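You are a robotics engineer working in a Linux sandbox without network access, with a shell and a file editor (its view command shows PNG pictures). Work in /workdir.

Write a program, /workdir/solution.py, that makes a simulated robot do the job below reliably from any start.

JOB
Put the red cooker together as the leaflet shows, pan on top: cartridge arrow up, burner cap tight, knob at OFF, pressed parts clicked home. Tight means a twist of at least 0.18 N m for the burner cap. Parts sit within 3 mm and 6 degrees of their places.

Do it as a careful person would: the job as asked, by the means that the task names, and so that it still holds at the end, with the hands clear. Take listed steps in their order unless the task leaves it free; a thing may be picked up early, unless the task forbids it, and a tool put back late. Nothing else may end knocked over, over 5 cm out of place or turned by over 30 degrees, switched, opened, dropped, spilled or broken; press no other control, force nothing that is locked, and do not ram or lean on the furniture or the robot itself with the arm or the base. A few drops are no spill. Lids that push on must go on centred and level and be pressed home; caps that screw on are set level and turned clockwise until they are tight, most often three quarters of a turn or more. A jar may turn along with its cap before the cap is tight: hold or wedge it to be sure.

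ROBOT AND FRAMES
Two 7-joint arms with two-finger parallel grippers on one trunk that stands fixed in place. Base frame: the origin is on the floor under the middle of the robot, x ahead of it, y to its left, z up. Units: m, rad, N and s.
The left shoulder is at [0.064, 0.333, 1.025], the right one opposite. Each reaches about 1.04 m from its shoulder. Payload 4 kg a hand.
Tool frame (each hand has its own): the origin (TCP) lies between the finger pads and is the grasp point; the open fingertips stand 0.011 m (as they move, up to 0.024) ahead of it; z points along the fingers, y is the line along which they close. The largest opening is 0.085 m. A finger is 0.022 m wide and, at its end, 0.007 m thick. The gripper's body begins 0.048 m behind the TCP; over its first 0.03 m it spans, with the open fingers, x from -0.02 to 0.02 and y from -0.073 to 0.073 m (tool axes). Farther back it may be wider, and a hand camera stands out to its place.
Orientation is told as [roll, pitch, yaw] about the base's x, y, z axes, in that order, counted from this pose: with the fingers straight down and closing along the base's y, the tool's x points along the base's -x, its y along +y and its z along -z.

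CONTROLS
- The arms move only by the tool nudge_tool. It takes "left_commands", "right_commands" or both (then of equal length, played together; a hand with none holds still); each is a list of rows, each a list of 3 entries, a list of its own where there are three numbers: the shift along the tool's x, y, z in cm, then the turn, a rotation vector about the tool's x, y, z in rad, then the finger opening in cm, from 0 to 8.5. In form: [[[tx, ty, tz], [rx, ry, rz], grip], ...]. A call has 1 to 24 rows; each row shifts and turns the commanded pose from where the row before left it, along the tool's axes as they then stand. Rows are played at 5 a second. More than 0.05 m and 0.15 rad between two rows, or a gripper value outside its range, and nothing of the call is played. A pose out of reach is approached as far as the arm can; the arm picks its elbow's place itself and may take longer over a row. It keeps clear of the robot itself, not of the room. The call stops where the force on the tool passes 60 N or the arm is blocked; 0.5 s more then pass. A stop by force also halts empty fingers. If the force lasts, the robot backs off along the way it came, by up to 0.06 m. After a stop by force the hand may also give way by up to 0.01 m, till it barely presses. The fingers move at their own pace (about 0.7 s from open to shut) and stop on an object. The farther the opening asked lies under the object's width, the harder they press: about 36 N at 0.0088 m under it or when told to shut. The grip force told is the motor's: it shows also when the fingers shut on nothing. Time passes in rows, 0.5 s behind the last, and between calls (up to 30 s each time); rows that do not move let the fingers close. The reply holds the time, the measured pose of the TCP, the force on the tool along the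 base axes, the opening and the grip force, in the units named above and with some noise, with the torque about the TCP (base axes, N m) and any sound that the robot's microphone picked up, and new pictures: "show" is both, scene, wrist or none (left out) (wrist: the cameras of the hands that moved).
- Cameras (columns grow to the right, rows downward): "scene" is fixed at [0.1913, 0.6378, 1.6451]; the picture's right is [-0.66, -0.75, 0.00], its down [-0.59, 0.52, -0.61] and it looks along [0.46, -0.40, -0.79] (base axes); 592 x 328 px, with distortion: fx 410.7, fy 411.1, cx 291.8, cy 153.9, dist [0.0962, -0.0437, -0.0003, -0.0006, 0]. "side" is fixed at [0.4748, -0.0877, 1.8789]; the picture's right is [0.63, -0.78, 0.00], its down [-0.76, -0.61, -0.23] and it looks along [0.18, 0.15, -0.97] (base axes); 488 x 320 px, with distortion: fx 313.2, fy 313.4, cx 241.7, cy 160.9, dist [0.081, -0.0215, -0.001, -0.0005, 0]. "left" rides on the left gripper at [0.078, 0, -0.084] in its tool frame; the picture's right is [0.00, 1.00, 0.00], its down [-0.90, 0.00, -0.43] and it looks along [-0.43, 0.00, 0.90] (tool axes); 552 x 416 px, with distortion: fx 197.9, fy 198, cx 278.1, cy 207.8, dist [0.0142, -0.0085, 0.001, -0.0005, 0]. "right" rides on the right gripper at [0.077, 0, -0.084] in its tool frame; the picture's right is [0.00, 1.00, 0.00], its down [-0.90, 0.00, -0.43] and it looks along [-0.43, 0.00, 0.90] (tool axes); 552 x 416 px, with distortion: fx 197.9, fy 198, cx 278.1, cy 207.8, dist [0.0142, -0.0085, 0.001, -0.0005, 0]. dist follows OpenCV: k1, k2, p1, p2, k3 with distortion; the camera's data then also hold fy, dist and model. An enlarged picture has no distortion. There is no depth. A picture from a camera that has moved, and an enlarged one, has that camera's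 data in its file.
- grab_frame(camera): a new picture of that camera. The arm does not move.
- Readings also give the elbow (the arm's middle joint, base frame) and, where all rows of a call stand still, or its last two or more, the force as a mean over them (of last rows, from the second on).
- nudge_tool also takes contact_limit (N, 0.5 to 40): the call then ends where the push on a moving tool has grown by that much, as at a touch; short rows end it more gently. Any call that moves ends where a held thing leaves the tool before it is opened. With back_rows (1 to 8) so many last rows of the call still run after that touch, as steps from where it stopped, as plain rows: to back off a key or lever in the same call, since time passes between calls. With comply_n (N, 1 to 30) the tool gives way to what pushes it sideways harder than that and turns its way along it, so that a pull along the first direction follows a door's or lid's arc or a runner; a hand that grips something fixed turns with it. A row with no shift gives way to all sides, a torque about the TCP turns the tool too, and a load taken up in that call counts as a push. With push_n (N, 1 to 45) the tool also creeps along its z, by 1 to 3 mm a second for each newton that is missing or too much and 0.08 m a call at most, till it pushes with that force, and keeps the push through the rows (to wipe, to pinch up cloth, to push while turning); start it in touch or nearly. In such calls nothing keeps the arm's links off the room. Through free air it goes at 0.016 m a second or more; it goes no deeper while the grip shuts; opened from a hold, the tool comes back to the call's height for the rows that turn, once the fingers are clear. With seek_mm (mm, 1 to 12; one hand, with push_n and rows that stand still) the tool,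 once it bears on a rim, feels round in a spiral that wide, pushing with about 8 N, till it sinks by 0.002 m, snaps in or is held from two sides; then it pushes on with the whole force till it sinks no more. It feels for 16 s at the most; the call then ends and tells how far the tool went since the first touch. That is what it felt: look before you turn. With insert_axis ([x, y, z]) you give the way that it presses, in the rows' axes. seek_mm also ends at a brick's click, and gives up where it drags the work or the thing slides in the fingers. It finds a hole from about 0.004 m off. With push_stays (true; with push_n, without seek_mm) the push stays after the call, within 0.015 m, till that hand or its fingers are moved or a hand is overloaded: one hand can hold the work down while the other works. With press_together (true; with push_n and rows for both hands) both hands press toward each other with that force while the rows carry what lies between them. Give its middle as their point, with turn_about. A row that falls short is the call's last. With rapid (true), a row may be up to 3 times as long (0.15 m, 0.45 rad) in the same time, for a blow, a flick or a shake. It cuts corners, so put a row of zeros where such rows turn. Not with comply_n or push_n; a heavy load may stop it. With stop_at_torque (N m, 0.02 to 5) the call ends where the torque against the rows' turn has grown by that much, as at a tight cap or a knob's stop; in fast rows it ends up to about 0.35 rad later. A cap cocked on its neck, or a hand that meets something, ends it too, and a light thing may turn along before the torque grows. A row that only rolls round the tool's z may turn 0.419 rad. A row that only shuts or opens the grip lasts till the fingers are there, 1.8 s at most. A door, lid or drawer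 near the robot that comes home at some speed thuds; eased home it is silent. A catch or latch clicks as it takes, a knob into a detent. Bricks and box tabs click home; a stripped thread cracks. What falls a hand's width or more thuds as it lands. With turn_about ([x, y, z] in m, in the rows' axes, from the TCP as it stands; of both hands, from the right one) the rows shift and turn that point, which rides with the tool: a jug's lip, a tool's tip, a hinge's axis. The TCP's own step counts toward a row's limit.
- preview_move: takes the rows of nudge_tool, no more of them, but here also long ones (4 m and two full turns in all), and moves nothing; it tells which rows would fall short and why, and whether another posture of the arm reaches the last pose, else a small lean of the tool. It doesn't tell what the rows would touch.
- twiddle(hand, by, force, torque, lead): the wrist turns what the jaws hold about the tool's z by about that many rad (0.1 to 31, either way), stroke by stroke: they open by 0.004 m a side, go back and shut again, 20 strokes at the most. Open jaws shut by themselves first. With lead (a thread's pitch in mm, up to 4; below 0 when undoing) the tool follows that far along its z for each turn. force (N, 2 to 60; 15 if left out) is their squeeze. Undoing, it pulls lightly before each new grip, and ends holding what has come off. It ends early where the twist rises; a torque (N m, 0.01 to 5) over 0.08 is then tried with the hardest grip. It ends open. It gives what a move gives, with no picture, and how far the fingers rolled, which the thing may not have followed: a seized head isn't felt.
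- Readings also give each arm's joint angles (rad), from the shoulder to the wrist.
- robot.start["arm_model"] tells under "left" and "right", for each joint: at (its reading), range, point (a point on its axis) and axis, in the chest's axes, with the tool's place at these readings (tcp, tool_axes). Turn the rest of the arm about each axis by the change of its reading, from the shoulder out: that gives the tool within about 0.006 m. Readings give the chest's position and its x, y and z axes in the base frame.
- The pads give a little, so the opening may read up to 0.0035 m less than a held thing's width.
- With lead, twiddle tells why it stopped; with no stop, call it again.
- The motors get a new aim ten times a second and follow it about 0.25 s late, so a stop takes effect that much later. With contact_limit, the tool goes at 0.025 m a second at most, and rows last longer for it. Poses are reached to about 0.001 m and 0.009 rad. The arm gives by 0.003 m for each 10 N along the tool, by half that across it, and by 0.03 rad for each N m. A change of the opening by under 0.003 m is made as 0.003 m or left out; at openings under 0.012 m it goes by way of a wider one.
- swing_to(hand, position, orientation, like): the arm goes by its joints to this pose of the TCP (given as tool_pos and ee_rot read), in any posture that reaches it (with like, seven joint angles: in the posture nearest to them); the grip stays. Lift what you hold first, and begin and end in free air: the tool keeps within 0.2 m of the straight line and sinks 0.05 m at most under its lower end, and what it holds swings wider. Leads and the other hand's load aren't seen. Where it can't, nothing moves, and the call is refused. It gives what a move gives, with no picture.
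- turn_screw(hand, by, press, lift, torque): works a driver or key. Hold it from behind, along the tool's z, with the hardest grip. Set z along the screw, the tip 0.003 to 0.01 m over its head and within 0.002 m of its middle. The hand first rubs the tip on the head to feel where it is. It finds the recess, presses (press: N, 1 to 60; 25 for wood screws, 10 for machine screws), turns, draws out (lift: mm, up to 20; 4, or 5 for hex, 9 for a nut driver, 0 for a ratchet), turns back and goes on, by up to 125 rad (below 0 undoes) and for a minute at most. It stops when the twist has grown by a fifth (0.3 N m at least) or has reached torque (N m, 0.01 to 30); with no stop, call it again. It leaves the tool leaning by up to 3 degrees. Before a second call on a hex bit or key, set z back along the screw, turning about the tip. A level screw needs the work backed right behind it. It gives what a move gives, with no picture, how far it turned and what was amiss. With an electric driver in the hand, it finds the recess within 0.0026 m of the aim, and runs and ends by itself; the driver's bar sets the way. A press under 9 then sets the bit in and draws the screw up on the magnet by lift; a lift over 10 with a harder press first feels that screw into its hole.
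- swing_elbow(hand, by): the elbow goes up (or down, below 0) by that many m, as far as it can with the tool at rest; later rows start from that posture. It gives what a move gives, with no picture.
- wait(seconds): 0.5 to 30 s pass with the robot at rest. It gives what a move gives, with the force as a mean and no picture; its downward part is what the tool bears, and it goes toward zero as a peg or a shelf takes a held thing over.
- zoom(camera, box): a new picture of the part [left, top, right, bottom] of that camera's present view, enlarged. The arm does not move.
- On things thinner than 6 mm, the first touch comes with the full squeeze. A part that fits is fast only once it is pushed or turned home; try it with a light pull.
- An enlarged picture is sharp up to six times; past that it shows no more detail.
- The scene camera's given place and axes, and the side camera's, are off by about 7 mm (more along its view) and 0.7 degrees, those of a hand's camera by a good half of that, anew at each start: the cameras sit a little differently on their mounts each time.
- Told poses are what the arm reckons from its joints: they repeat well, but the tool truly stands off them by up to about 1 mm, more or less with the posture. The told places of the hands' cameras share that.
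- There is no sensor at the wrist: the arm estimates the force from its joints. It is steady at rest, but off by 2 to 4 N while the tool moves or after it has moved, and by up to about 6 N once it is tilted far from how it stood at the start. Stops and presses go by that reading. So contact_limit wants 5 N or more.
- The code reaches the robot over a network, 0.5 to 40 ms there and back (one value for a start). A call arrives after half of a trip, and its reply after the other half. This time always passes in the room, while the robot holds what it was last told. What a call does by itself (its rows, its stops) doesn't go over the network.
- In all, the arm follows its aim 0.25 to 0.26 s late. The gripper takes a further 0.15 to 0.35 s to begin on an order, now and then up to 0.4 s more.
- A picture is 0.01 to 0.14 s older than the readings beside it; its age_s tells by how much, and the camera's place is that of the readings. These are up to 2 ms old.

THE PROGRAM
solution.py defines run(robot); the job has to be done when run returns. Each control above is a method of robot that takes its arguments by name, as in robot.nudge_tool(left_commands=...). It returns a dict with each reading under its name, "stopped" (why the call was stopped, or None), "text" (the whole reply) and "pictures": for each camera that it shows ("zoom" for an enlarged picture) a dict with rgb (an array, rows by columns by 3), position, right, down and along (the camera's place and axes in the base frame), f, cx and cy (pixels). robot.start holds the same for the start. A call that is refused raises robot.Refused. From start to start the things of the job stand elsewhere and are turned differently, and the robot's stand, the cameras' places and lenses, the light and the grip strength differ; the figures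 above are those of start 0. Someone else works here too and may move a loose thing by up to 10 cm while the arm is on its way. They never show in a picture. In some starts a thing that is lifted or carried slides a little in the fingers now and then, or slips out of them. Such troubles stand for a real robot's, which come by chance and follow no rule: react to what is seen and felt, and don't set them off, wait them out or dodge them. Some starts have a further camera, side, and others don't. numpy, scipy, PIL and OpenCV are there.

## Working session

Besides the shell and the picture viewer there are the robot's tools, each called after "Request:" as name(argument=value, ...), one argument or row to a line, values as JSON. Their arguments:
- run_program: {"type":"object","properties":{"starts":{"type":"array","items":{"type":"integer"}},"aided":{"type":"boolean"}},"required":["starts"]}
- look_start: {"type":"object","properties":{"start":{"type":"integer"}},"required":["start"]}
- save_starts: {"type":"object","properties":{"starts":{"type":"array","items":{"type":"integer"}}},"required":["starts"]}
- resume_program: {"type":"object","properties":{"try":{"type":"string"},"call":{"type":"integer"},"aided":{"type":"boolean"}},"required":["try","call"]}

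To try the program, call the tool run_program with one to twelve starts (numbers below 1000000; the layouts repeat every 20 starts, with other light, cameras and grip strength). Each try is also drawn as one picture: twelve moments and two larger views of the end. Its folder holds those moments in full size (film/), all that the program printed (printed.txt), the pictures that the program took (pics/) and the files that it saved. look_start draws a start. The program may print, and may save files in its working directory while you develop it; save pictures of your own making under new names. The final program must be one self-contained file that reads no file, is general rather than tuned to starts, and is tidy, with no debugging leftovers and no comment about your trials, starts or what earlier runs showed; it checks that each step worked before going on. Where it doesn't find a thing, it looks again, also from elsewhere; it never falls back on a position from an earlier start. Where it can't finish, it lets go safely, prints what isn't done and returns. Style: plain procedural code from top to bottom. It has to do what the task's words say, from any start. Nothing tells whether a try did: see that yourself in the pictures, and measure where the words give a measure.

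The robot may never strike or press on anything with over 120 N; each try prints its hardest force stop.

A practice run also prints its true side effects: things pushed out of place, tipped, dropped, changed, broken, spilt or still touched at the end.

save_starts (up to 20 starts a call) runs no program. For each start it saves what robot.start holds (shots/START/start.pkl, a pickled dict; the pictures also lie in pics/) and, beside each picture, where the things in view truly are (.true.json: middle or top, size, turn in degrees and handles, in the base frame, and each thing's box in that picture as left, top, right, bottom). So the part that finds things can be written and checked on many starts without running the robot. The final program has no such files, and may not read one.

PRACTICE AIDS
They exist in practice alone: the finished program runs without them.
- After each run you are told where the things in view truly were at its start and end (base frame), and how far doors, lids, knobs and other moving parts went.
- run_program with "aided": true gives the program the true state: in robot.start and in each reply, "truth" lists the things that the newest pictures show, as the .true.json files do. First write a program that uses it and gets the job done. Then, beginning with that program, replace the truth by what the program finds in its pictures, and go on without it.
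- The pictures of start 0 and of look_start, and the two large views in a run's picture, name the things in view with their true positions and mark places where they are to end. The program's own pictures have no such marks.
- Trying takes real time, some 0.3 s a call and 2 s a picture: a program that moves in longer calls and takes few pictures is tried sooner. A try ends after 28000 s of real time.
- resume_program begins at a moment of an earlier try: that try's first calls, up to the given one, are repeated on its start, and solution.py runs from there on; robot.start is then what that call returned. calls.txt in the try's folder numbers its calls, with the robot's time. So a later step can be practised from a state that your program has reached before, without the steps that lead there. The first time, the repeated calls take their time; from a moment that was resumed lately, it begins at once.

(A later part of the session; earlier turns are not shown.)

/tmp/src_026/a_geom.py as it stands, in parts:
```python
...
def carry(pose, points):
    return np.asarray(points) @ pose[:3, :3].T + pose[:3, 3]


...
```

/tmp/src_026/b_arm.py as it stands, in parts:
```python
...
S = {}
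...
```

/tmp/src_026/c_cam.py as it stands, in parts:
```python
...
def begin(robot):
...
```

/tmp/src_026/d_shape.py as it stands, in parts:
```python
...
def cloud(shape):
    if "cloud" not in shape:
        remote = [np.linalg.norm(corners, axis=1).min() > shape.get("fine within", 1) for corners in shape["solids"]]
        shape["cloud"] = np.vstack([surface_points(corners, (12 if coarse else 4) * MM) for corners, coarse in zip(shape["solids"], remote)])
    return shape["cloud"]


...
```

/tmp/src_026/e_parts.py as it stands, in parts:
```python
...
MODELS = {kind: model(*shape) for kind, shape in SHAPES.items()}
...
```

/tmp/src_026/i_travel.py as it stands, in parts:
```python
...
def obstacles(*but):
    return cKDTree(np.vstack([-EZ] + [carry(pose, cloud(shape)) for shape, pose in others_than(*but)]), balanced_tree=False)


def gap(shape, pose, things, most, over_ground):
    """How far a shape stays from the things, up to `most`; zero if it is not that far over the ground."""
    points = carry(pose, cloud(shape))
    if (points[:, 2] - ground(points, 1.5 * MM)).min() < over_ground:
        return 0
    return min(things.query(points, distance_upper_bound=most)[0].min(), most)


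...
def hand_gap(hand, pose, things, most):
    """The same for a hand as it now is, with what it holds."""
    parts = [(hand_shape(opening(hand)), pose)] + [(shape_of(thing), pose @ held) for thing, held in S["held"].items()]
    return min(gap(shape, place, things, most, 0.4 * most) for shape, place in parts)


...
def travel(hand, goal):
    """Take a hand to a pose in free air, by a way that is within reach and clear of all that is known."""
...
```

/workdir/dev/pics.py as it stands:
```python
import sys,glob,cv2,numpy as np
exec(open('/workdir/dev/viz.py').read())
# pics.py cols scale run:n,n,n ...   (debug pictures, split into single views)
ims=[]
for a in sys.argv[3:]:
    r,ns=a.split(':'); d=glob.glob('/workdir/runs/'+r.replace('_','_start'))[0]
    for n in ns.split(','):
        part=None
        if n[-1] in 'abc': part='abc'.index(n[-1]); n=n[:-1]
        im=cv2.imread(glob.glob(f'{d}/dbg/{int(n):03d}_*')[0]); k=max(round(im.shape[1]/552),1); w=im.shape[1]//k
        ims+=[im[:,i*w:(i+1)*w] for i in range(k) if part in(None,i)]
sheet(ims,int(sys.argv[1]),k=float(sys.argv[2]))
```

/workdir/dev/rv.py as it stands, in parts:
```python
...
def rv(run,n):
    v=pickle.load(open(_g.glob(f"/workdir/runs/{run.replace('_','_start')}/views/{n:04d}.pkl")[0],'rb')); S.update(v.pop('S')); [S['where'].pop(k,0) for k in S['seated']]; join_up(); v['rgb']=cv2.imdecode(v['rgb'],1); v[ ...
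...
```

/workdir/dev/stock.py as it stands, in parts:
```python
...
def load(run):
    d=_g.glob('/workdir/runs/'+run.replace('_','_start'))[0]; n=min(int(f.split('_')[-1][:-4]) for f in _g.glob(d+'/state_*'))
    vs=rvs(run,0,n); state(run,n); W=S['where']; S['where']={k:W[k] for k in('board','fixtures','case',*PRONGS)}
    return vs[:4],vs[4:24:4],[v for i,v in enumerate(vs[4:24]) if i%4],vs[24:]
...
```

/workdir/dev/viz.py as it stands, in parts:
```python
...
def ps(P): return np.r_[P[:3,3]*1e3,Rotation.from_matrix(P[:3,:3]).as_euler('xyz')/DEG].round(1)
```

```bash
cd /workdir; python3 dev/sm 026
```

```text
## 026_start240
   46 spot plate 829.5 512.3 752.7 3.0 10.0 76.1 [0.1] 0.14 2s
   46 spot knob 846.6 574.0 757.5 21.5 14.7 -114.3 [0.35, 0.35, 0.35] 0.4 40s
   203 took plate False w 26.7 t=447
   208 best plate 763.8 488.5 751.5 -0.2 0.8 -1.1 |case 68.8 376.0 -0.5 -0.2 0.8 -0.3 0.18 1s pic 20
   212 spot plate 695.9 490.4 751.1 -0.8 -0.1 88.4 [0.65, 0.11, 0.11] 0.65 1s
   355 hold prong 4 True w 65.7 shift [ 0.7 -0.9 2.3] turn [1. 0.8 0. ] 0.58 0.62 0.62 0.55 0.57 pic 46
   440 best hood 707.0 18.7 792.1 0.2 -0.1 -0.7 |case 17.6 -95.3 40.0 0.2 -0.1 -0.1 0.68 0.68 1s pic 61
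   458 hold lever True w 17.7 shift [-0.4 0. 1. ] turn [-0.1 4.7 0.7] 0.62 0.63 0.65 0.71 0.65 pic 64
   523 {cl40} F [ 0.3 -1.4 3.5] w 9.9 | heard: snap row 12 : TOUCH
   538 best pan 770.7 -273.3 751.9 0.2 0.1 179.4 |case 85.9 -385.8 0.0 0.2 0.1 -179.8 0.65 0.65 0.50 0.45 0.44 1s pic 78
   571 best pan 689.9 167.4 849.7 -0.2 0.1 108.8 |case -0.4 53.7 97.4 -0.2 0.1 109.3 0.54 0.54 0.44 0.45 0.44 1s pic 82
   572 END real 1435 cpu 132 mem 289
    pin:r35 drum:l0 cap:l0 plat:l0 plat:l0 p1:l10 p2:l0 p3:l10 p4:l13 cart:r75 hood:r12 leve:r55> leve:l0 knob:l12 pan:r30
## 026_start241
   61 hold pin True w 12.0 shift [1. 0.7 0.7] turn [-0.9 -0.2 4. ] 0.51 0.51 0.48 0.41 0.51 pic 2
   371 best hood 759.7 -165.2 751.4 -0.0 -0.1 179.9 |case 74.1 -240.2 -0.4 -0.0 -0.1 179.7 0.70 0.67 1s pic 55
   421 best hood 702.8 -19.0 791.8 0.0 0.1 0.1 |case 17.8 -94.3 39.8 0.0 0.1 -0.2 0.67 0.64 1s pic 62
   531 {cl40} F [0.6 0.4 4.5] w 9.9 | heard: snap row 12 : TOUCH
   546 best pan 796.7 -388.0 769.6 -15.8 32.9 -160.4 |case 109.8 -463.5 18.3 -15.8 32.8 -160.6 0.74 0.74 0.74 0.55 0.50 1s pic 82
   556 hold pan True w 4.5 shift [ 2.7 -0.7 -1.1] turn [ 0.7 -0.2 1.6] 0.57 0.58 0.13 0.51 0.58 pic 83
   574 best pan 686.0 128.0 849.1 -0.0 0.2 109.8 |case 1.3 52.9 96.9 -0.0 0.2 109.7 0.59 0.59 0.50 0.52 0.50 1s pic 86
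   575 END real 1489 cpu 121 mem 294
    pin:r55 drum:l0 cap:l0 plat:l0 p1:l10 p2:l0 p3:l10 p4:l13 cart:r75 hood:r12> hood:r12 leve:l45> leve:l0 knob:r30> knob:l12 pan:r15
## 026_start242
   383 best hood 768.1 -156.3 751.4 0.1 -0.1 179.6 |case 75.8 -239.0 -0.1 0.1 -0.1 -179.8 0.72 0.69 1s pic 58
   435 best hood 711.2 -10.2 791.7 0.0 0.1 -0.6 |case 17.2 -94.0 40.3 0.0 0.1 -0.1 0.71 0.69 1s pic 65
   533 best pan 658.4 -379.9 771.7 24.6 32.6 -4.7 |case -32.4 -464.0 19.6 24.6 32.6 -4.1 0.70 0.70 0.58 0.56 0.42 1s pic 82
   562 END real 1373 cpu 115 mem 289
    pin:l55 drum:l0 cap:l45> cap:l0 plat:l0 p1:l10 p2:l0 p3:l10 p4:l13 cart:r75 hood:r12> hood:r12 leve:r35> leve:r0 knob:l0 pan:r30
## 026_start244
   64 took pin False w 55.9 t=137
   453 best hood 696.4 16.2 791.9 0.3 0.0 -1.9 |case 18.6 -94.5 39.6 0.3 0.0 -0.1 0.65 0.64 1s pic 66
   482 best lever 685.4 396.8 751.2 -1.4 0.8 -13.6 |case -4.8 285.9 -0.9 -1.4 0.8 -11.8 0.47 0.36 0s pic 71
   545 best knob 600.2 -2.8 815.0 -1.9 -0.3 175.7 |case -77.2 -116.3 62.5 -1.9 -0.3 177.6 0.47 0.34 1s pic 81
   560 hold pan True w 4.8 shift [ 1.5 -2.1 1.3] turn [-0.7 -0.9 -1.8] 0.48 0.54 0.57 0.35 0.45 pic 84
   579 best pan 684.1 167.2 850.6 -0.3 -0.0 108.4 |case 1.3 56.3 98.2 -0.3 -0.0 110.5 0.51 0.51 0.44 0.45 0.44 1s pic 87
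   580 END real 1394 cpu 125 mem 287
    pin:l90> pin:l90> pin:l45 drum:l0 cap:l0 plat:l0 p1:l10 p2:l0 p3:l10 p4:l13 cart:r75 hood:r12> hood:r12 leve:l45> leve:l0 knob:r12 pan:r15
## 026_start245
   159 twiddle F [-1.8 -0.3 4.6] w 19.0 | fingers rolled: 0.0 strokes: 0 stopped: the grip shut on nothing
   159 screwed False -0.1 56.1 111.6 -179.9 0.0 44.9
   159 NOTE fastened cap False 15.2
   168 case True moved -3.1 0.4 -0.8 -0.0 0.0 -2.0 to [682.5 72.7 751.5] 0.76 pic 18
   168 home? cap False [0.3 0.6 0.7]
   175 twiddle F [ 2. -1.2 1.7] w 55.1 | heard: pop fingers rolled: 1.082 strokes: 3 stopped: it has come off its thread and is still held
   175 screwed False 0.7 54.9 96.2 179.2 -0.1 -78.8
   175 NOTE fastened cap False 0.3
   184 home? cap False [0.4 0.2 0.3]
   195 hold cap True w 55.8 shift [-0.3 -0. -0.5] turn [-0. -5.3 -0.2] 0.55 0.64 0.64 0.64 0.64 pic 21
   198 hold cap True w 55.8 shift [0.7 0.1 1.3] turn [ 0.1 9. -0.3] 0.46 0.69 0.69 0.69 0.69 pic 22
   200 case False moved 0.0 0.0 0.0 0.0 0.0 0.0 to [682.7 72.7 751.5] 0.17 pic 23
   207 spot case 711.9 84.3 749.9 0.2 0.1 22.2 [0.54, 0.41, 0.26] 0.75 2s
   207 case True moved 28.8 13.0 -0.1 -0.0 0.0 25.0 to [712.2 84.3 751.4] 0.73 pic 24
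   207 FIND CASE True 712.2 84.3 751.4 -0.0 0.0 22.2
   214 home? cap False [0.7 0.8 0.2]
   427 NOTE sought cartridge 19.8 [-1. -1.]
   429 hold cartridge True w 64.9 shift [-0.5 0.1 0.4] turn [0.8 3.2 0.2] 0.71 0.69 0.69 0.71 0.48 pic 63
   453 best hood 758.2 -166.6 751.9 0.0 -0.1 179.8 |case -41.2 -251.8 -0.8 0.0 -0.1 159.7 0.65 0.63 1s pic 68
   506 best hood 759.0 1.0 792.1 -0.2 -0.1 19.9 |case 17.6 -95.3 39.6 -0.2 -0.1 -0.1 0.66 0.66 1s pic 75
   535 best lever 682.1 373.3 751.1 0.3 0.9 83.1 |case 70.8 281.5 -1.3 0.3 0.9 63.3 0.47 0.38 0s pic 80
   579 took knob False w 20.7 t=1085
   588 spot knob 719.2 166.9 815.1 -6.3 25.5 -33.7 [0.43, 0.39, 0.34] 0.48 4s
   592 best knob 754.7 199.1 826.6 -91.6 61.3 108.0 |case 81.1 93.0 74.8 -91.6 61.3 87.9 0.40 0.26 1s pic 88
   596 best knob 624.6 180.5 818.6 -40.6 22.7 167.0 |case -47.5 120.2 66.7 -40.6 22.7 147.0 0.42 0.37 1s pic 89
   600 best knob 627.5 174.7 816.6 -21.8 19.2 159.6 |case -46.8 113.7 64.7 -21.8 19.2 139.6 0.33 0.30 1s pic 90
   604 best knob 621.2 171.5 817.7 93.2 49.0 157.7 |case -53.8 112.9 65.9 93.2 49.0 137.7 0.36 0.27 1s pic 91
   631 spot knob 720.4 364.0 752.6 -0.1 -0.8 102.0 [0.34, 0.34, 0.33] 0.58 13s
   654 {cl40} F [-1.8 -0.5 3.2] w 9.9 | heard: snap row 14 : TOUCH
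   680 hold pan True w 5.1 shift [-2.1 0.1 -0.5] turn [-0.6 -0.7 1. ] 0.59 0.59 0.59 0.42 0.30 pic 99
   699 best pan 693.2 134.8 848.9 0.1 -0.2 -15.0 |case 1.4 53.5 96.6 0.1 -0.2 -34.9 0.62 0.62 0.62 0.74 0.74 1s pic 102
   757 best pan 692.6 134.5 849.5 -0.2 0.1 130.4 |case 1.0 53.8 97.9 -0.2 0.1 110.5 0.60 0.59 0.60 0.46 0.44 1s pic 112
   758 END real 1935 cpu 167 mem 311
    pin:l45 drum:l0 cap:l0 cap:l0 cap:l0 cap:l0 plat:l0 p1:l10 p2:l10 p3:l20 p4:l13 cart:r75 hood:r12> hood:r25 leve:l45> leve:l0 knob:l12 knob:l12 pan:r15 pan:l15 pan:l15
## 026_start248
   392 best hood 760.0 -115.0 751.8 0.1 -0.1 -179.9 |case 75.0 -240.0 -0.3 0.1 -0.1 -179.8 0.65 0.62 1s pic 58
   427 hold hood True w 16.1 shift [0. 0. 0.] turn [0. 0. 0.] 0.29 0.34 0.38 0.33 0.34 pic 63
   434 NOTE sought hood 45.9 [ 3.2 -1.1]
   436 hold hood True w 16.1 shift [0. 0. 0.] turn [0. 0. 0.] 0.16 0.18 0.37 0.41 0.30 pic 65
   440 hold hood True w 16.1 shift [0. 0. 0.] turn [0. 0. 0.] 0.15 0.30 0.34 0.27 0.32 pic 66
   447 NOTE sought hood 42.6 [-5.6 3.2]
   449 hold hood True w 16.1 shift [0. 0. 0.] turn [0. 0. 0.] 0.21 0.22 0.40 0.34 0.27 pic 68
   451 hold hood True w 16.1 shift [0. 0. 0.] turn [0. 0. 0.] 0.15 0.16 0.11 0.08 0.08 pic 69
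   462 spot case 685.9 125.3 751.1 -0.0 -0.1 0.0 [0.41, 0.37, 0.36] 0.59 7s
   462 FIND CASE True 685.7 125.0 751.8 -0.0 -0.0 0.0
   468 best hood 587.7 -227.9 760.4 2.3 -2.5 93.4 |case -98.3 -352.8 8.5 2.3 -2.5 93.3 0.20 0.20 1s pic 71
   473 spot hood 598.3 -289.0 754.4 0.0 1.3 -76.2 [0.2, 0.17, 0.16] 0.22 1s
   499 spot hood 664.3 191.3 834.4 1.7 -1.7 77.4 [0.3, 0.28, 0.28] 0.3 2s
   503 best hood 689.3 172.8 818.4 -0.1 0.6 -179.8 |case 3.6 47.8 66.6 -0.1 0.6 -179.9 0.30 0.30 1s pic 72
   508 best hood 658.9 138.4 804.2 1.9 -1.9 1.1 |case -26.8 13.4 52.4 1.9 -1.9 1.0 0.23 0.23 1s pic 73
   535 spot hood 626.9 67.4 782.1 -4.8 -0.3 -91.5 [0.26, 0.25, 0.25] 0.26 2s
   562 spot hood 679.4 28.5 837.0 -5.9 1.2 -8.9 [0.27, 0.27, 0.26] 0.29 2s
   562 ===== hood False call 562 t=998 real 1485
   592 best lever 592.9 -217.9 775.3 178.6 -9.6 -178.1 |case -93.1 -342.8 23.4 178.6 -9.6 -178.2 0.10 0.12 0s pic 77
   596 spot lever 584.4 -196.6 763.0 71.3 5.8 12.7 [0.18, 0.18, 0.17] 0.19 0s
   622 spot lever 573.7 -223.5 752.8 -44.3 39.7 -23.5 [0.24, 0.22, 0.22] 0.25 1s
   649 spot lever 591.1 -221.9 749.6 -4.9 -0.8 -3.4 [0.21, 0.21, 0.19] 0.27 1s
   676 spot lever False [] 0 1s
   676 ===== lever False call 676 t=1128 real 1655
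   741 home? pan False [3.2 0.4 1.4]
   767 best pan 686.3 180.1 849.6 -0.1 0.1 110.2 |case 0.8 54.1 98.1 -0.1 0.1 110.2 0.68 0.68 0.68 0.57 0.54 2s pic 93
   768 END real 1835 cpu 145 mem 286
    pin:l70> pin:r15 drum:l0 cap:l0 plat:l0 p1:l10 p2:l0 p3:l0 p4:l13 cart:r75 hood:r12> hood:r12 leve:l70> knob:l12 pan:r30 pan:l3
## 026_start249
   53 PLAN pin None 10s
   53 RAKE pin ('left', 'cost 8.7', '693.4 337.4 777.3 -180.0 0.0 0.7', '692.6 397.4 777.3 -180.0 0.0 0.7') 2s
   271 {cl6} F [ 1.3 -0.5 5.9] w 4.1 |
   361 hold prong 4 True w 65.2 shift [ 0.5 -0.1 -5.1] turn [0.6 1.1 0.1] 0.26 0.28 0.83 0.80 0.70 pic 50
   450 hold hood True w 16.0 shift [-0.8 -0.1 4.2] turn [-0.1 -0.9 0.4] 0.66 0.70 0.68 0.69 0.71 pic 65
   465 best hood 696.8 29.2 791.7 0.1 -0.3 0.5 |case 17.7 -95.1 40.0 0.1 -0.3 -0.2 0.68 0.67 1s pic 67
   561 best pan 816.9 -295.0 751.8 0.1 0.1 -157.6 |case 135.0 -421.0 -0.3 0.1 0.1 -158.2 0.69 0.69 0.51 0.51 0.49 1s pic 84
   614 best pan 678.4 179.9 850.0 -0.1 0.1 110.7 |case 1.4 55.1 98.3 -0.1 0.1 109.9 0.62 0.62 0.54 0.54 0.53 1s pic 91
   615 END real 1545 cpu 137 mem 302
    pin:l110> pin:r35 drum:l0 cap:l0 plat:l0 p1:l10 p2:l0 p3:l0 p4:l8 cart:r75 hood:r12> hood:r12 leve:l45> leve:l0 knob:l12 pan:r3> pan:l3
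## 026_start250
   145 took cap False w 72.5 t=254
   150 best cap 585.2 471.8 761.4 -26.5 2.0 4.4 |case -101.2 355.7 9.8 -26.5 2.0 5.3 0.04 0s pic 17
   154 spot cap 622.4 517.5 751.7 -1.2 1.4 -3.3 [] 0.74 0s
   406 best hood 753.5 -125.5 751.5 -0.0 -0.1 179.4 |case 74.4 -239.4 -0.6 -0.0 -0.1 -179.9 0.71 0.68 1s pic 60
   459 best hood 698.1 19.5 792.1 0.1 0.2 -0.7 |case 17.2 -95.0 40.3 0.1 0.2 -0.1 0.65 0.63 1s pic 67
   542 {cl40} F [-1.4 1.3 0.8] w 9.9 | heard: snap row 12 : TOUCH
   590 best pan 682.3 168.5 849.6 -0.2 0.1 108.9 |case -0.9 53.9 98.1 -0.2 0.1 109.6 0.70 0.70 0.65 0.58 0.59 1s pic 88
   591 END real 1454 cpu 125 mem 288
    pin:l90> pin:l35 drum:l0 cap:l0 cap:l0 plat:l0 p1:l10 p2:l0 p3:l10 p4:l13 cart:r75 hood:r12> hood:r12 leve:l55> leve:l0 knob:l12 pan:r30
```

```bash
cd /workdir; dev/lg 026_248 385 475; python3 dev/pics.py 3 0.7 026_248:58,59,60,61,62,63,64,65,70
```

```text
 386 best cartridge 770.5 30.1 800.9 169.1 -90.0 -169.1 |case 85.2 -95.1 49.2 173.6 -90.0 -173.7 0.73 1s pic 56
 386 case True moved 0.1 0.0 0.3 -0.0 0.0 -0.2 to [685.1 125. 752.1] 0.66 pic 57
 386 home? cartridge True [0.4 0.2 0.1]
 386 ===== cartridge True call 386 t=735 real 1030
 392 best hood 760.0 -115.0 751.8 0.1 -0.1 -179.9 |case 75.0 -240.0 -0.3 0.1 -0.1 -179.8 0.65 0.62 1s pic 58
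 392 PLAN hood ('right', 'rest 590.4 -234.5 752.2 0.0 0.0 90.0', 'cost 6.5', 'tilt 12', 'w 15/31/31', 'lean 12') 0s
 400 took hood True w 16.1 t=763
 401 {cl14} F [ 0.9 -0.2 -1.8] w 16.1 | 
 402 hold hood True w 16.1 shift [-0.2 -0. 0.2] turn [-0.2 0.2 -0. ] 0.72 0.73 0.73 0.59 0.64 pic 59
 404 hold hood True w 16.1 shift [ 0.1 -0.1 -0.1] turn [ 0.2 -0.1 0.1] 0.70 0.70 0.70 0.70 0.70 pic 60
 406 {cl5} F [ 1.5 -0.5 -0.5] w 16.1 | row 7 : TOUCH
 414 best hood 589.9 -234.9 751.0 0.1 -0.1 90.3 |case -95.0 -359.9 -1.1 0.1 -0.1 90.3 0.81 0.69 1s pic 61
 414 PLAN hood ('right', 'seat', 'cost 0.3', 'tilt 12', 'w 15/31/31', 'lean 12') 0s
 421 took hood True w 16.1 t=798
 422 {cl14} F [ 1. -0.8 -2.2] w 16.1 | 
 423 hold hood True w 16.1 shift [0.4 0.1 0. ] turn [-0.1 0.1 -0.1] 0.69 0.69 0.69 0.69 0.69 pic 62
 427 hold hood True w 16.1 shift [0. 0. 0.] turn [0. 0. 0.] 0.29 0.34 0.38 0.33 0.34 pic 63
 428 case True moved -0.1 0.3 -0.4 0.0 -0.0 0.1 to [685. 125.4 751.7] 0.62 pic 64
 432 {cl6} F [ 0.3 -0.7 -0.3] w 16.1 | row 4 : TOUCH
 432 NOTE touch hood 47.1
 433 {'push_n': 10, 'seek_mm': 4} F [-0.1 -1.2 7.7] w 16.1 | the right tool went since the first touch: [-0.0025, -0.0047, -0.0014]
 434 {cl6} F [ 1.6 -0.8 0.3] w 16.1 | row 5 : TOUCH
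 434 NOTE sought hood 45.9 [ 3.2 -1.1]
 435 {cl14} F [ 1.2 -0.2 -1.5] w 16.1 | 
 436 hold hood True w 16.1 shift [0. 0. 0.] turn [0. 0. 0.] 0.16 0.18 0.37 0.41 0.30 pic 65
 440 hold hood True w 16.1 shift [0. 0. 0.] turn [0. 0. 0.] 0.15 0.30 0.34 0.27 0.32 pic 66
 441 case True moved 0.1 0.7 0.3 -0.0 -0.0 0.1 to [685.2 126.1 752. ] 0.60 pic 67
 445 {cl6} F [-0.1 -0.6 0.2] w 16.1 | row 4 : TOUCH
 445 NOTE touch hood 45.4
 446 {'push_n': 10, 'seek_mm': 4} F [-0.8 -1.9 7.7] w 16.1 | the right tool went since the first touch: [-0.0036, 0.004, -0.003]
 447 {cl6} F [ 1.2 -1.2 0.8] w 16.1 | row 5 : TOUCH
 447 NOTE sought hood 42.6 [-5.6 3.2]
 448 {cl14} F [ 1.1 -0.6 -1.1] w 16.1 | 
 449 hold hood True w 16.1 shift [0. 0. 0.] turn [0. 0. 0.] 0.21 0.22 0.40 0.34 0.27 pic 68
 451 hold hood True w 16.1 shift [0. 0. 0.] turn [0. 0. 0.] 0.15 0.16 0.11 0.08 0.08 pic 69
 455 {cl5} F [ 0.8 -0.2 0.1] w 16.1 | row 1 : TOUCH
 462 spot case 685.9 125.3 751.1 -0.0 -0.1 0.0 [0.41, 0.37, 0.36] 0.59 7s
 462 case True moved 0.6 -1.1 -0.2 -0.0 -0.0 -0.1 to [685.7 125. 751.8] 0.59 pic 70
 462 FIND CASE True 685.7 125.0 751.8 -0.0 -0.0 0.0
 468 best hood 587.7 -227.9 760.4 2.3 -2.5 93.4 |case -98.3 -352.8 8.5 2.3 -2.5 93.3 0.20 0.20 1s pic 71
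 473 spot hood 598.3 -289.0 754.4 0.0 1.3 -76.2 [0.2, 0.17, 0.16] 0.22 1s
```

View /workdir/v/a.jpg

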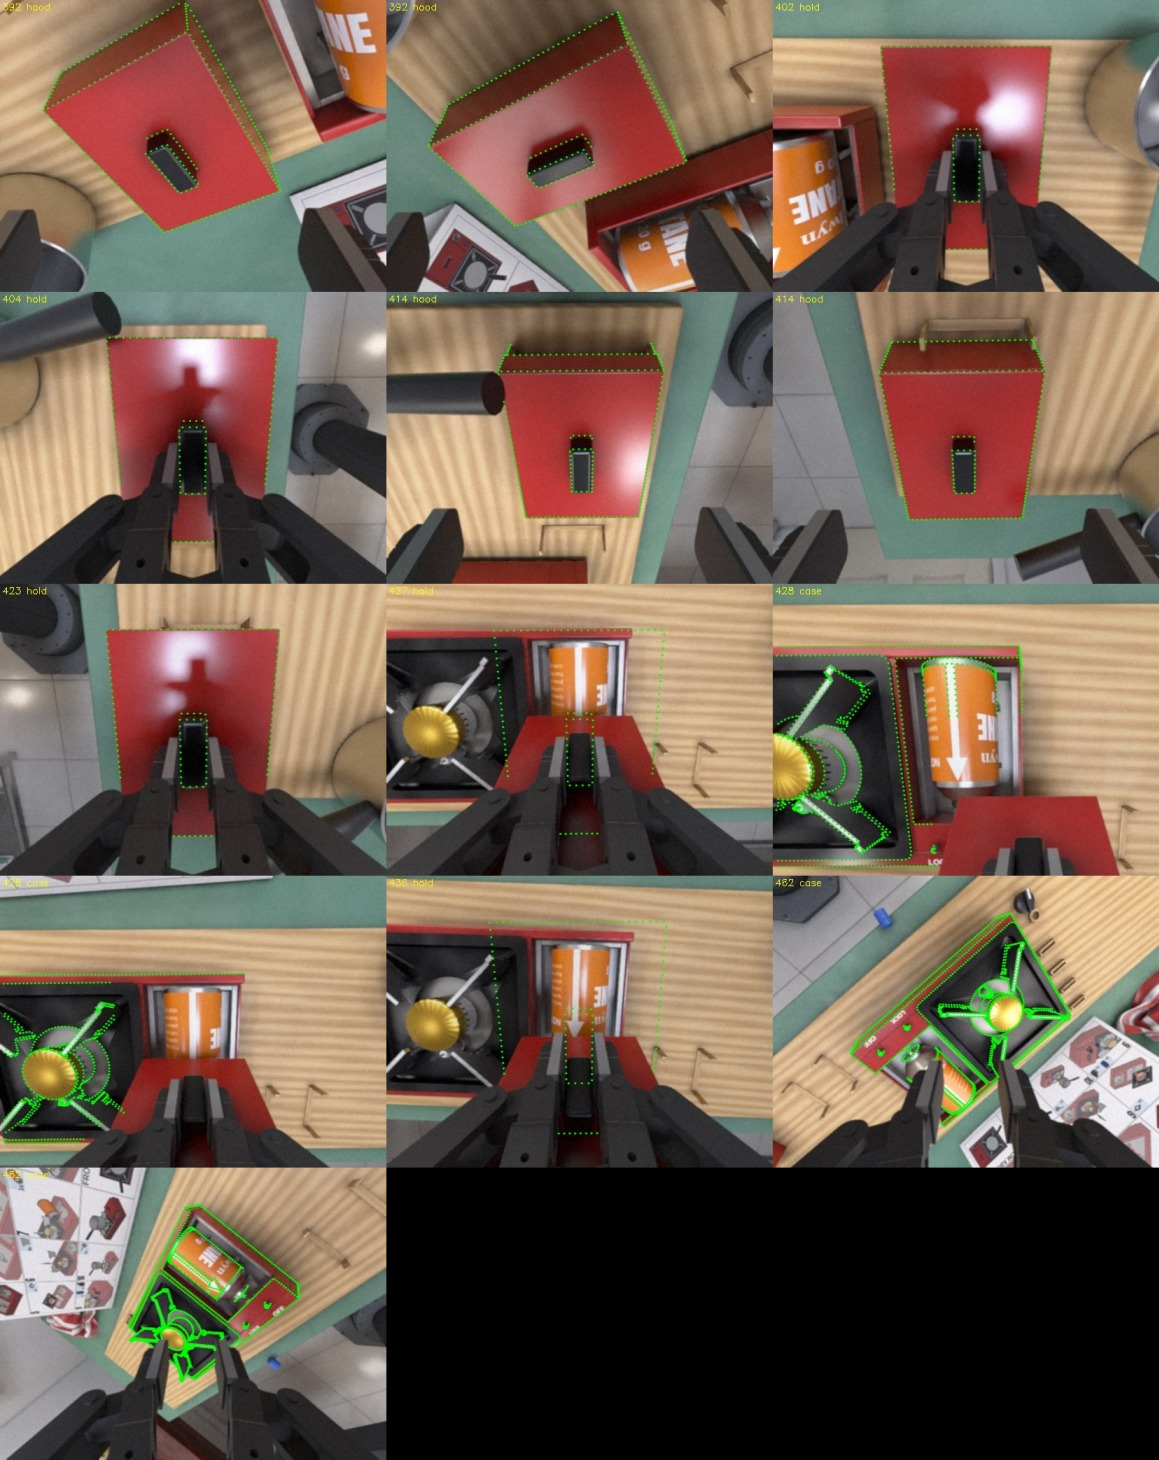

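```bash
cd /workdir; awk '/^##### 42[2-8] /{p=1} /^##### 429 /{p=0} p' runs/026_start248/replies.txt | grep -E "#####|right_tool_pos|right_ee_rot|right_contact|right_width|torque|heard|stopp" | grep -v left_ | cut -c1-150; grep -E "pan" runs/026_start248/log.txt | head -8 | cut -c1-200; python3 dev/pics.py 3 0.7 026_248:66,68,69,71,77
```

```text
##### 422 nudge_tool {'right_commands': 8, 'contact_limit': 14} 
right_tool_pos: [0.5901, -0.2402, 0.8567]
right_ee_rot: [-0.005, 0.206, -1.567]
right_contact_force: [1.0, -0.8, -2.2]
right_wrist_torque: [0.29, 0.16, 0.02]
right_width: 0.0161
##### 423 zoom {'camera': 'right', 'box': [88, 84, 465, 368]} 
##### 424 nudge_tool {'right_commands': 16} 
right_tool_pos: [0.6332, -0.0328, 0.9559]
right_ee_rot: [-0.003, 0.209, 3.14]
right_contact_force: [-0.2, -0.7, -1.3]
right_wrist_torque: [0.18, -0.09, -0.03]
right_width: 0.0161
##### 425 zoom {'camera': 'right', 'box': [74, 24, 381, 255]} 
##### 426 nudge_tool {'right_commands': 5} 
right_tool_pos: [0.6943, 0.0299, 0.9334]
right_ee_rot: [0.0, 0.192, 3.138]
right_contact_force: [-3.1, -2.8, 8.9]
right_wrist_torque: [-0.12, 0.9, -0.03]
right_width: 0.0161
##### 427 zoom {'camera': 'right', 'box': [85, 82, 468, 371]} 
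##### 428 zoom {'camera': 'right', 'box': [80, 28, 472, 323]} 
  46 spot pan 796.9 -290.5 751.2 0.4 0.1 -170.4 [0.23, 0.22, 0.22] 0.55 16s
 716 best pan 794.9 -287.5 751.8 0.1 0.1 -165.1 |case 110.2 -413.1 -0.3 0.1 0.1 -165.0 0.44 0.65 0.46 0.49 0.44 1s pic 84
 716 PLAN pan ('right', 'seat', 'cost 2.9', 'tilt 30', 'w 5/21/21', 'lean 30') 0s
 722   took pan True w 6.0 t=1207
 724   hold pan True w 6.0 shift [ 0.9  0.8 -1.1] turn [0.9 0.  0.7] 0.54 0.59 0.28 0.59 0.42 pic 85
 728   hold pan True w 6.0 shift [-0.7  1.  -0.5] turn [ 1.  -0.1 -0.6] 0.48 0.57 0.21 0.57 0.32 pic 86
 731   NOTE touch pan 0.1
 731   NOTE fastened pan None 0.1
```

View /workdir/v/a.jpg

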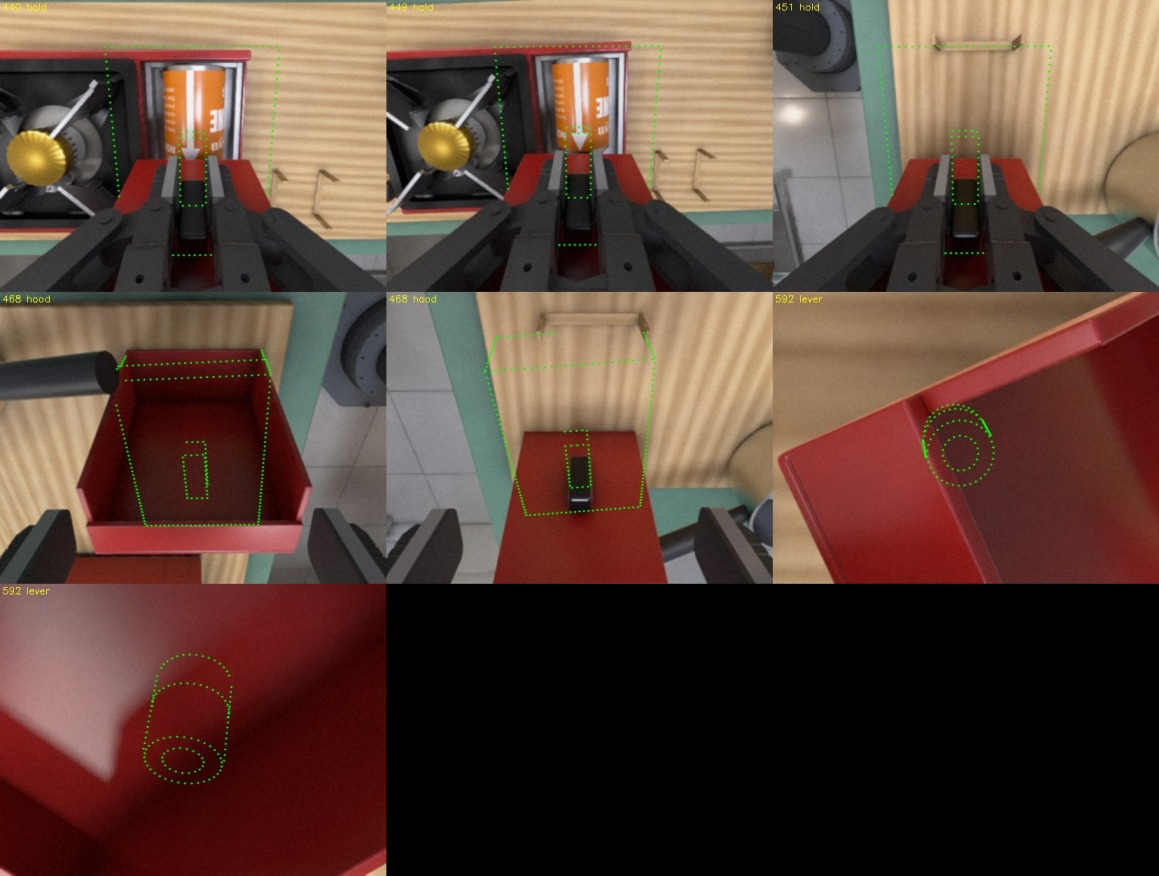

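```bash
cd /workdir; cat dev/rv.py; cat dev/world.py | head -60; cat dev/lib.py
```

```text
exec(open('/workdir/dev/lib.py').read()); exec(open('/workdir/dev/viz.py').read())
import warnings; warnings.filterwarnings('ignore')
def rv(run,n):
    v=pickle.load(open(_g.glob(f"/workdir/runs/{run.replace('_','_start')}/views/{n:04d}.pkl")[0],'rb')); S.update(v.pop('S')); [S['where'].pop(k,0) for k in S['seated']]; join_up(); v['rgb']=cv2.imdecode(v['rgb'],1); v['loads']=[(shape_of(t),v['tool']@h) for t,h in S['held'].items()]; return v
def rvs(run,lo,hi):
    ns=[int(f[-8:-4]) for f in sorted(_g.glob(f"/workdir/runs/{run.replace('_','_start')}/views/*.pkl"))]
    return [rv(run,n) for n in ns if lo<=n<=hi]
def state(run,n=None):
    fs=sorted(_g.glob(f"/workdir/runs/{run.replace('_','_start')}/state_*.pkl"),key=lambda f:int(f.split('_')[-1][:-4]))
    S.update(pickle.load(open(fs[-1] if n is None else [f for f in fs if f.endswith(f'_{n}.pkl')][0],'rb'))); [S['where'].pop(k,0) for k in S['seated']]; join_up()
def pose6(*a): return frame(np.array(a[:3])*MM,Rotation.from_euler('xyz',np.array(a[3:])*DEG).as_matrix())
def sideview(v,P,ur,vr,k,grid=5):
    e=carry(inverse(P),camera_pose(v)[:3,3]); return ortho(v,P@spin(bearing(e)),ur,vr,k,grid,ax=(1,2),flip=(1,-1))
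# offline worlds from the truth table, for the planner
exec(open('/workdir/dev/lib.py').read())
import re,ast,types
LAY={}
for l in open('/workdir/dev/all.txt'):
    if l.startswith('---'): cur=int(l.split()[1]); LAY[cur]=[]; continue
    m=re.match(r'\s*(.*?) (\[.*?\]) (\[.*?\]) (\S+) (\S+)',l)
    if m: LAY[cur].append((m[1],np.array(ast.literal_eval(m[2])),float(m[4]),int(m[5])))
NM={'red cooker case':'case','cooker board':'board','square drip plate':'plate','cartridge hood':'hood','short orange cartridge':'cartridge','little custard pan':'pan','burner drum':'drum','burner cap':'cap','pointer knob':'knob','lever grip':'lever','spark pin':'pin'}
def world(k):
    st=pickle.load(open(f'/workdir/shots/{k}/start.pkl','rb'))
    begin(types.SimpleNamespace(start=st)); W=S['where']
    for n,c,yaw,tilt in LAY[k]:
        if 'case' in n: W['board']=frame([c[0],c[1]+0.005,0.752])@spin((yaw+90)*DEG)
    for n,c,yaw,tilt in LAY[k]:
        if n not in NM: continue
        th=NM[n]; sh=MODELS[th]
        if th in('case','board'): W[th]=frame([*c[:2],0.752])@spin((yaw+90)*DEG); continue
        if th in('pin','lever','cartridge') or (th=='knob' and tilt>60): R=turn(EZ*yaw*DEG)@turn(EX*-tilt*DEG)@turn(EZ*(-np.pi/2 if th=='cartridge' else 0.5))
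        elif th=='hood': R=turn(EZ*(yaw+90)*DEG)
        elif th=='pan': R=turn(EX*tilt*DEG)@turn(EZ*yaw*DEG)
        elif th=='drum': R=turn(EX*-tilt*DEG)
        else: R=turn(EY*-tilt*DEG)@turn(EZ*yaw*DEG)
        W[th]=frame(c-R@sh['middle'],R)
        pts=carry(W[th],cloud(sh)); W[th][2,3]-=min((pts[:,2]-ground(pts)).min(),0) if 'board' in W else 0
    W['fixtures']=W['board']
    for n,(x,y) in zip(PRONGS,RACK): W[n]=W['board']@frame([x*MM,y*MM,0])@spin(-np.pi/2)
ONLY=os.environ.get('ONLY')
ORDER=['pin','drum','cap','plate',*PRONGS,'cartridge','hood','lever','knob','pan']
if __name__=='__main__':
  for k in map(int,sys.argv[1:]):
    world(k); out=[]
    for th in ORDER:
        o=th+':'
        if th not in S['where']: continue
        if ONLY and th not in ONLY: S['where'][th]=seat_of(th); continue
        for n in range(4):
            t0=time.time(); p=None if lies_under_something(th) else plan(th)
            if p is None:
                r=plan_rake(th); o+='UNDER'*bool(lies_under_something(th))
                if r:
                    o+=f"rake{r['cost']:.0f}{np.round((r['last']-r['first'])[:2,3]*1e3)}({time.time()-t0:.0f}s)>"; m=middle_of(th)+(r['last']-r['first'])[:3,3]
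                    R=np.array([EZ,np.cross(unit(r['last'][:3,0]*[1,1,0]),EZ),unit(r['last'][:3,0]*[1,1,0])]).T; S['where'][th]=frame(m-R@shape_of(th)['middle'],R); continue
            if p is None: o+=f'NONE({time.time()-t0:.0f}s)'; break
            o+=f"{p['hand'][0]}{'E' if abs(p['grip']['pose'][2,1])>.9 else ''}{angle_between(p['grip']['pose'][:3,2],-EZ)/DEG:.0f}"+(f"c{p['cost']:.0f}" if p['cost']>3 else '')+(f"({time.time()-t0:.0f}s)" if time.time()-t0>2 else '')+('' if p['seats'] else '>')
            S['where'][th]=p['goal']; S['hand']=p['hand']
            if p['seats']: break
        S['where'][th]=seat_of(th); out.append(o.replace('prong ','p'))
    print(k,' '.join(out),flush=True)
import glob as _g, pickle, json, time, sys, os
for _f in sorted(_g.glob('/workdir/src/[a-y]_*.py')): exec(compile(open(_f).read(),_f,'exec'))
np.set_printoptions(precision=4,suppress=True,linewidth=200)
def T(name,r=None):
    r=r or S['robot'].start
    return [t for t in r['truth'] if name in t['name']]
def rundir(d):
    if d=='last': return sorted(_g.glob('/workdir/runs/*'))[-1]
    return d if os.path.exists(d) else _g.glob('/workdir/runs/'+d+'*')[0]
```

```bash
cd /workdir; cat > /tmp/t.py <<'E'
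exec(open('/workdir/dev/rv.py').read())
import types
begin(types.SimpleNamespace(start=pickle.load(open('/workdir/shots/8/start.pkl','rb'))))
v2=rv('026_248',425); goal=v2['tool']
v=rv('026_248',423); start=v['tool']
tool_pose=lambda h:start; opening=lambda h:0.0161
pan=cKDTree(carry(S['where']['pan'],cloud(MODELS['pan'])))
def follow(h,poses):
    for p in [start]+poses:
        hp=p@S['held']['hood']
        print(ps(p), 'gap pan %.1f'%(1e3*gap(MODELS['hood'],hp,pan,0.05,-1)), 'all %.1f'%(1e3*hand_gap('right',p,obstacles(),0.018)))
travel('right',goal)
E
python3 /tmp/t.py
```

```text
[ 590.1 -240.2  856.7 -179.7  -11.8   90.2] gap pan 2.6 all 2.6
[ 593.  -226.4  863.3 -179.4  -11.    84.2] gap pan 8.6 all 8.5
[ 595.8 -212.5  869.9 -179.2  -10.3   78.1] gap pan 17.9 all 14.1
[ 598.7 -198.7  876.5 -179.1   -9.7   72.1] gap pan 28.7 all 18.0
[ 601.6 -184.9  883.2 -179.2   -9.1   66.1] gap pan 40.7 all 18.0
[ 604.5 -171.1  889.8 -179.3   -8.7   60.1] gap pan 50.0 all 18.0
[ 607.3 -157.2  896.4 -179.5   -8.5   54.1] gap pan 50.0 all 18.0
[ 610.2 -143.4  903.  -179.8   -8.4   48.1] gap pan 50.0 all 18.0
[ 613.1 -129.6  909.6  180.    -8.4   42.1] gap pan 50.0 all 18.0
[ 616.  -115.8  916.2  179.7   -8.5   36.1] gap pan 50.0 all 18.0
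[ 618.8 -101.9  922.8  179.6   -8.8   30.1] gap pan 50.0 all 18.0
[621.7 -88.1 929.4 179.4  -9.3  24.1] gap pan 50.0 all 18.0
[624.6 -74.3 936.1 179.4  -9.8  18. ] gap pan 50.0 all 18.0
[627.5 -60.5 942.7 179.5 -10.5  12. ] gap pan 50.0 all 18.0
[630.3 -46.6 949.3 179.8 -11.2   6. ] gap pan 50.0 all 18.0
[ 633.2  -32.8  955.9 -179.8  -12.    -0.1] gap pan 50.0 all 18.0
```

```bash
cd /workdir; W=260 dev/lg 026_245 120 235
```

```text
 124 took cap True w 55.8 t=213
 125 {cl14} F [ 0.9 -2.6 0. ] w 55.8 | 
 126 hold cap True w 55.8 shift [0.1 0.1 0.3] turn [-0. 0.4 -0. ] 0.68 0.68 0.68 0.68 0.68 pic 14
 128 hold cap True w 55.8 shift [ 0.1 -0. -0.1] turn [ 0. -0.3 -0.1] 0.73 0.73 0.73 0.73 0.73 pic 15
 130 case True moved 0.5 -0.4 0.8 0.0 -0.0 -0.0 to [685.6 72.2 752.3] 0.77 pic 16
 134 {cl6} F [ 0.8 -1.5 2.3] w 55.8 | row 7 : TOUCH
 134 NOTE touch cap 3.0
 159 twiddle F [-1.8 -0.3 4.6] w 19.0 | fingers rolled: 0.0 strokes: 0 stopped: the grip shut on nothing
 159 screwed False -0.1 56.1 111.6 -179.9 0.0 44.9
 159 NOTE fastened cap False 15.2
 168 best cap 685.0 127.3 824.4 -0.4 0.6 -3.6 |case -1.5 55.1 72.1 -0.4 0.6 -2.7 0.72 0s pic 17
 168 case True moved -3.1 0.4 -0.8 -0.0 0.0 -2.0 to [682.5 72.7 751.5] 0.76 pic 18
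 168 home? cap False [0.3 0.6 0.7]
 168 PLAN cap ('left', 'seat', 'cost 0.7', 'tilt 0', 'w 56/72/72', 'lean 1') 1s
 174 took cap True w 56.1 t=381
 175 twiddle F [ 2. -1.2 1.7] w 55.1 | heard: pop fingers rolled: 1.082 strokes: 3 stopped: it has come off its thread and is still held
 175 screwed False 0.7 54.9 96.2 179.2 -0.1 -78.8
 175 NOTE fastened cap False 0.3
 184 best cap 685.5 128.1 823.8 0.3 0.1 11.8 |case 0.1 55.5 72.3 0.3 0.1 14.7 0.68 0s pic 19
 184 case True moved 0.2 0.1 -0.0 0.0 -0.0 0.0 to [682.7 72.7 751.5] 0.75 pic 20
 184 home? cap False [0.4 0.2 0.3]
 184 PLAN cap ('left', 'seat', 'cost 0.9', 'tilt 0', 'w 56/72/72', 'lean 0') 1s
 193 took cap True w 55.8 t=420
 194 {cl14} F [ 1.3 -3.9 -9.9] w 55.8 | 
 195 hold cap True w 55.8 shift [-0.3 -0. -0.5] turn [-0. -5.3 -0.2] 0.55 0.64 0.64 0.64 0.64 pic 21
 198 hold cap True w 55.8 shift [0.7 0.1 1.3] turn [ 0.1 9. -0.3] 0.46 0.69 0.69 0.69 0.69 pic 22
 200 case False moved 0.0 0.0 0.0 0.0 0.0 0.0 to [682.7 72.7 751.5] 0.17 pic 23
 201 {cl5} F [ 1.8 0.2 -8.8] w 55.8 | row 5 : TOUCH
 207 spot case 711.9 84.3 749.9 0.2 0.1 22.2 [0.54, 0.41, 0.26] 0.75 2s
 207 case True moved 28.8 13.0 -0.1 -0.0 0.0 25.0 to [712.2 84.3 751.4] 0.73 pic 24
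 207 FIND CASE True 712.2 84.3 751.4 -0.0 0.0 22.2
 214 best cap 690.8 135.4 824.3 -0.2 0.0 -1.1 |case -0.5 55.4 72.9 -0.2 0.0 -23.3 0.71 0s pic 25
 214 case True moved -0.5 -0.2 -0.1 0.0 -0.0 0.1 to [711.8 83.9 751.3] 0.76 pic 26
 214 home? cap False [0.7 0.8 0.2]
 214 PLAN cap ('left', 'seat', 'cost 0.7', 'tilt 0', 'w 56/72/72', 'lean 0') 2s
 221 took cap True w 56.1 t=470
 228 twiddle F [ 1.2 -1.5 1.7] w 69.7 | fingers rolled: 0.017 strokes: 2 stopped: the twist at the wrist rose to the torque asked for
 228 screwed True -0.8 55.3 100.7 179.8 -0.1 -150.5
 228 NOTE fastened cap True 4.7
```

```bash
cd /workdir; python3 dev/pics.py 4 0.55 026_245:15,16,17,19,21,22,23,24
```

```text
(no output)
```

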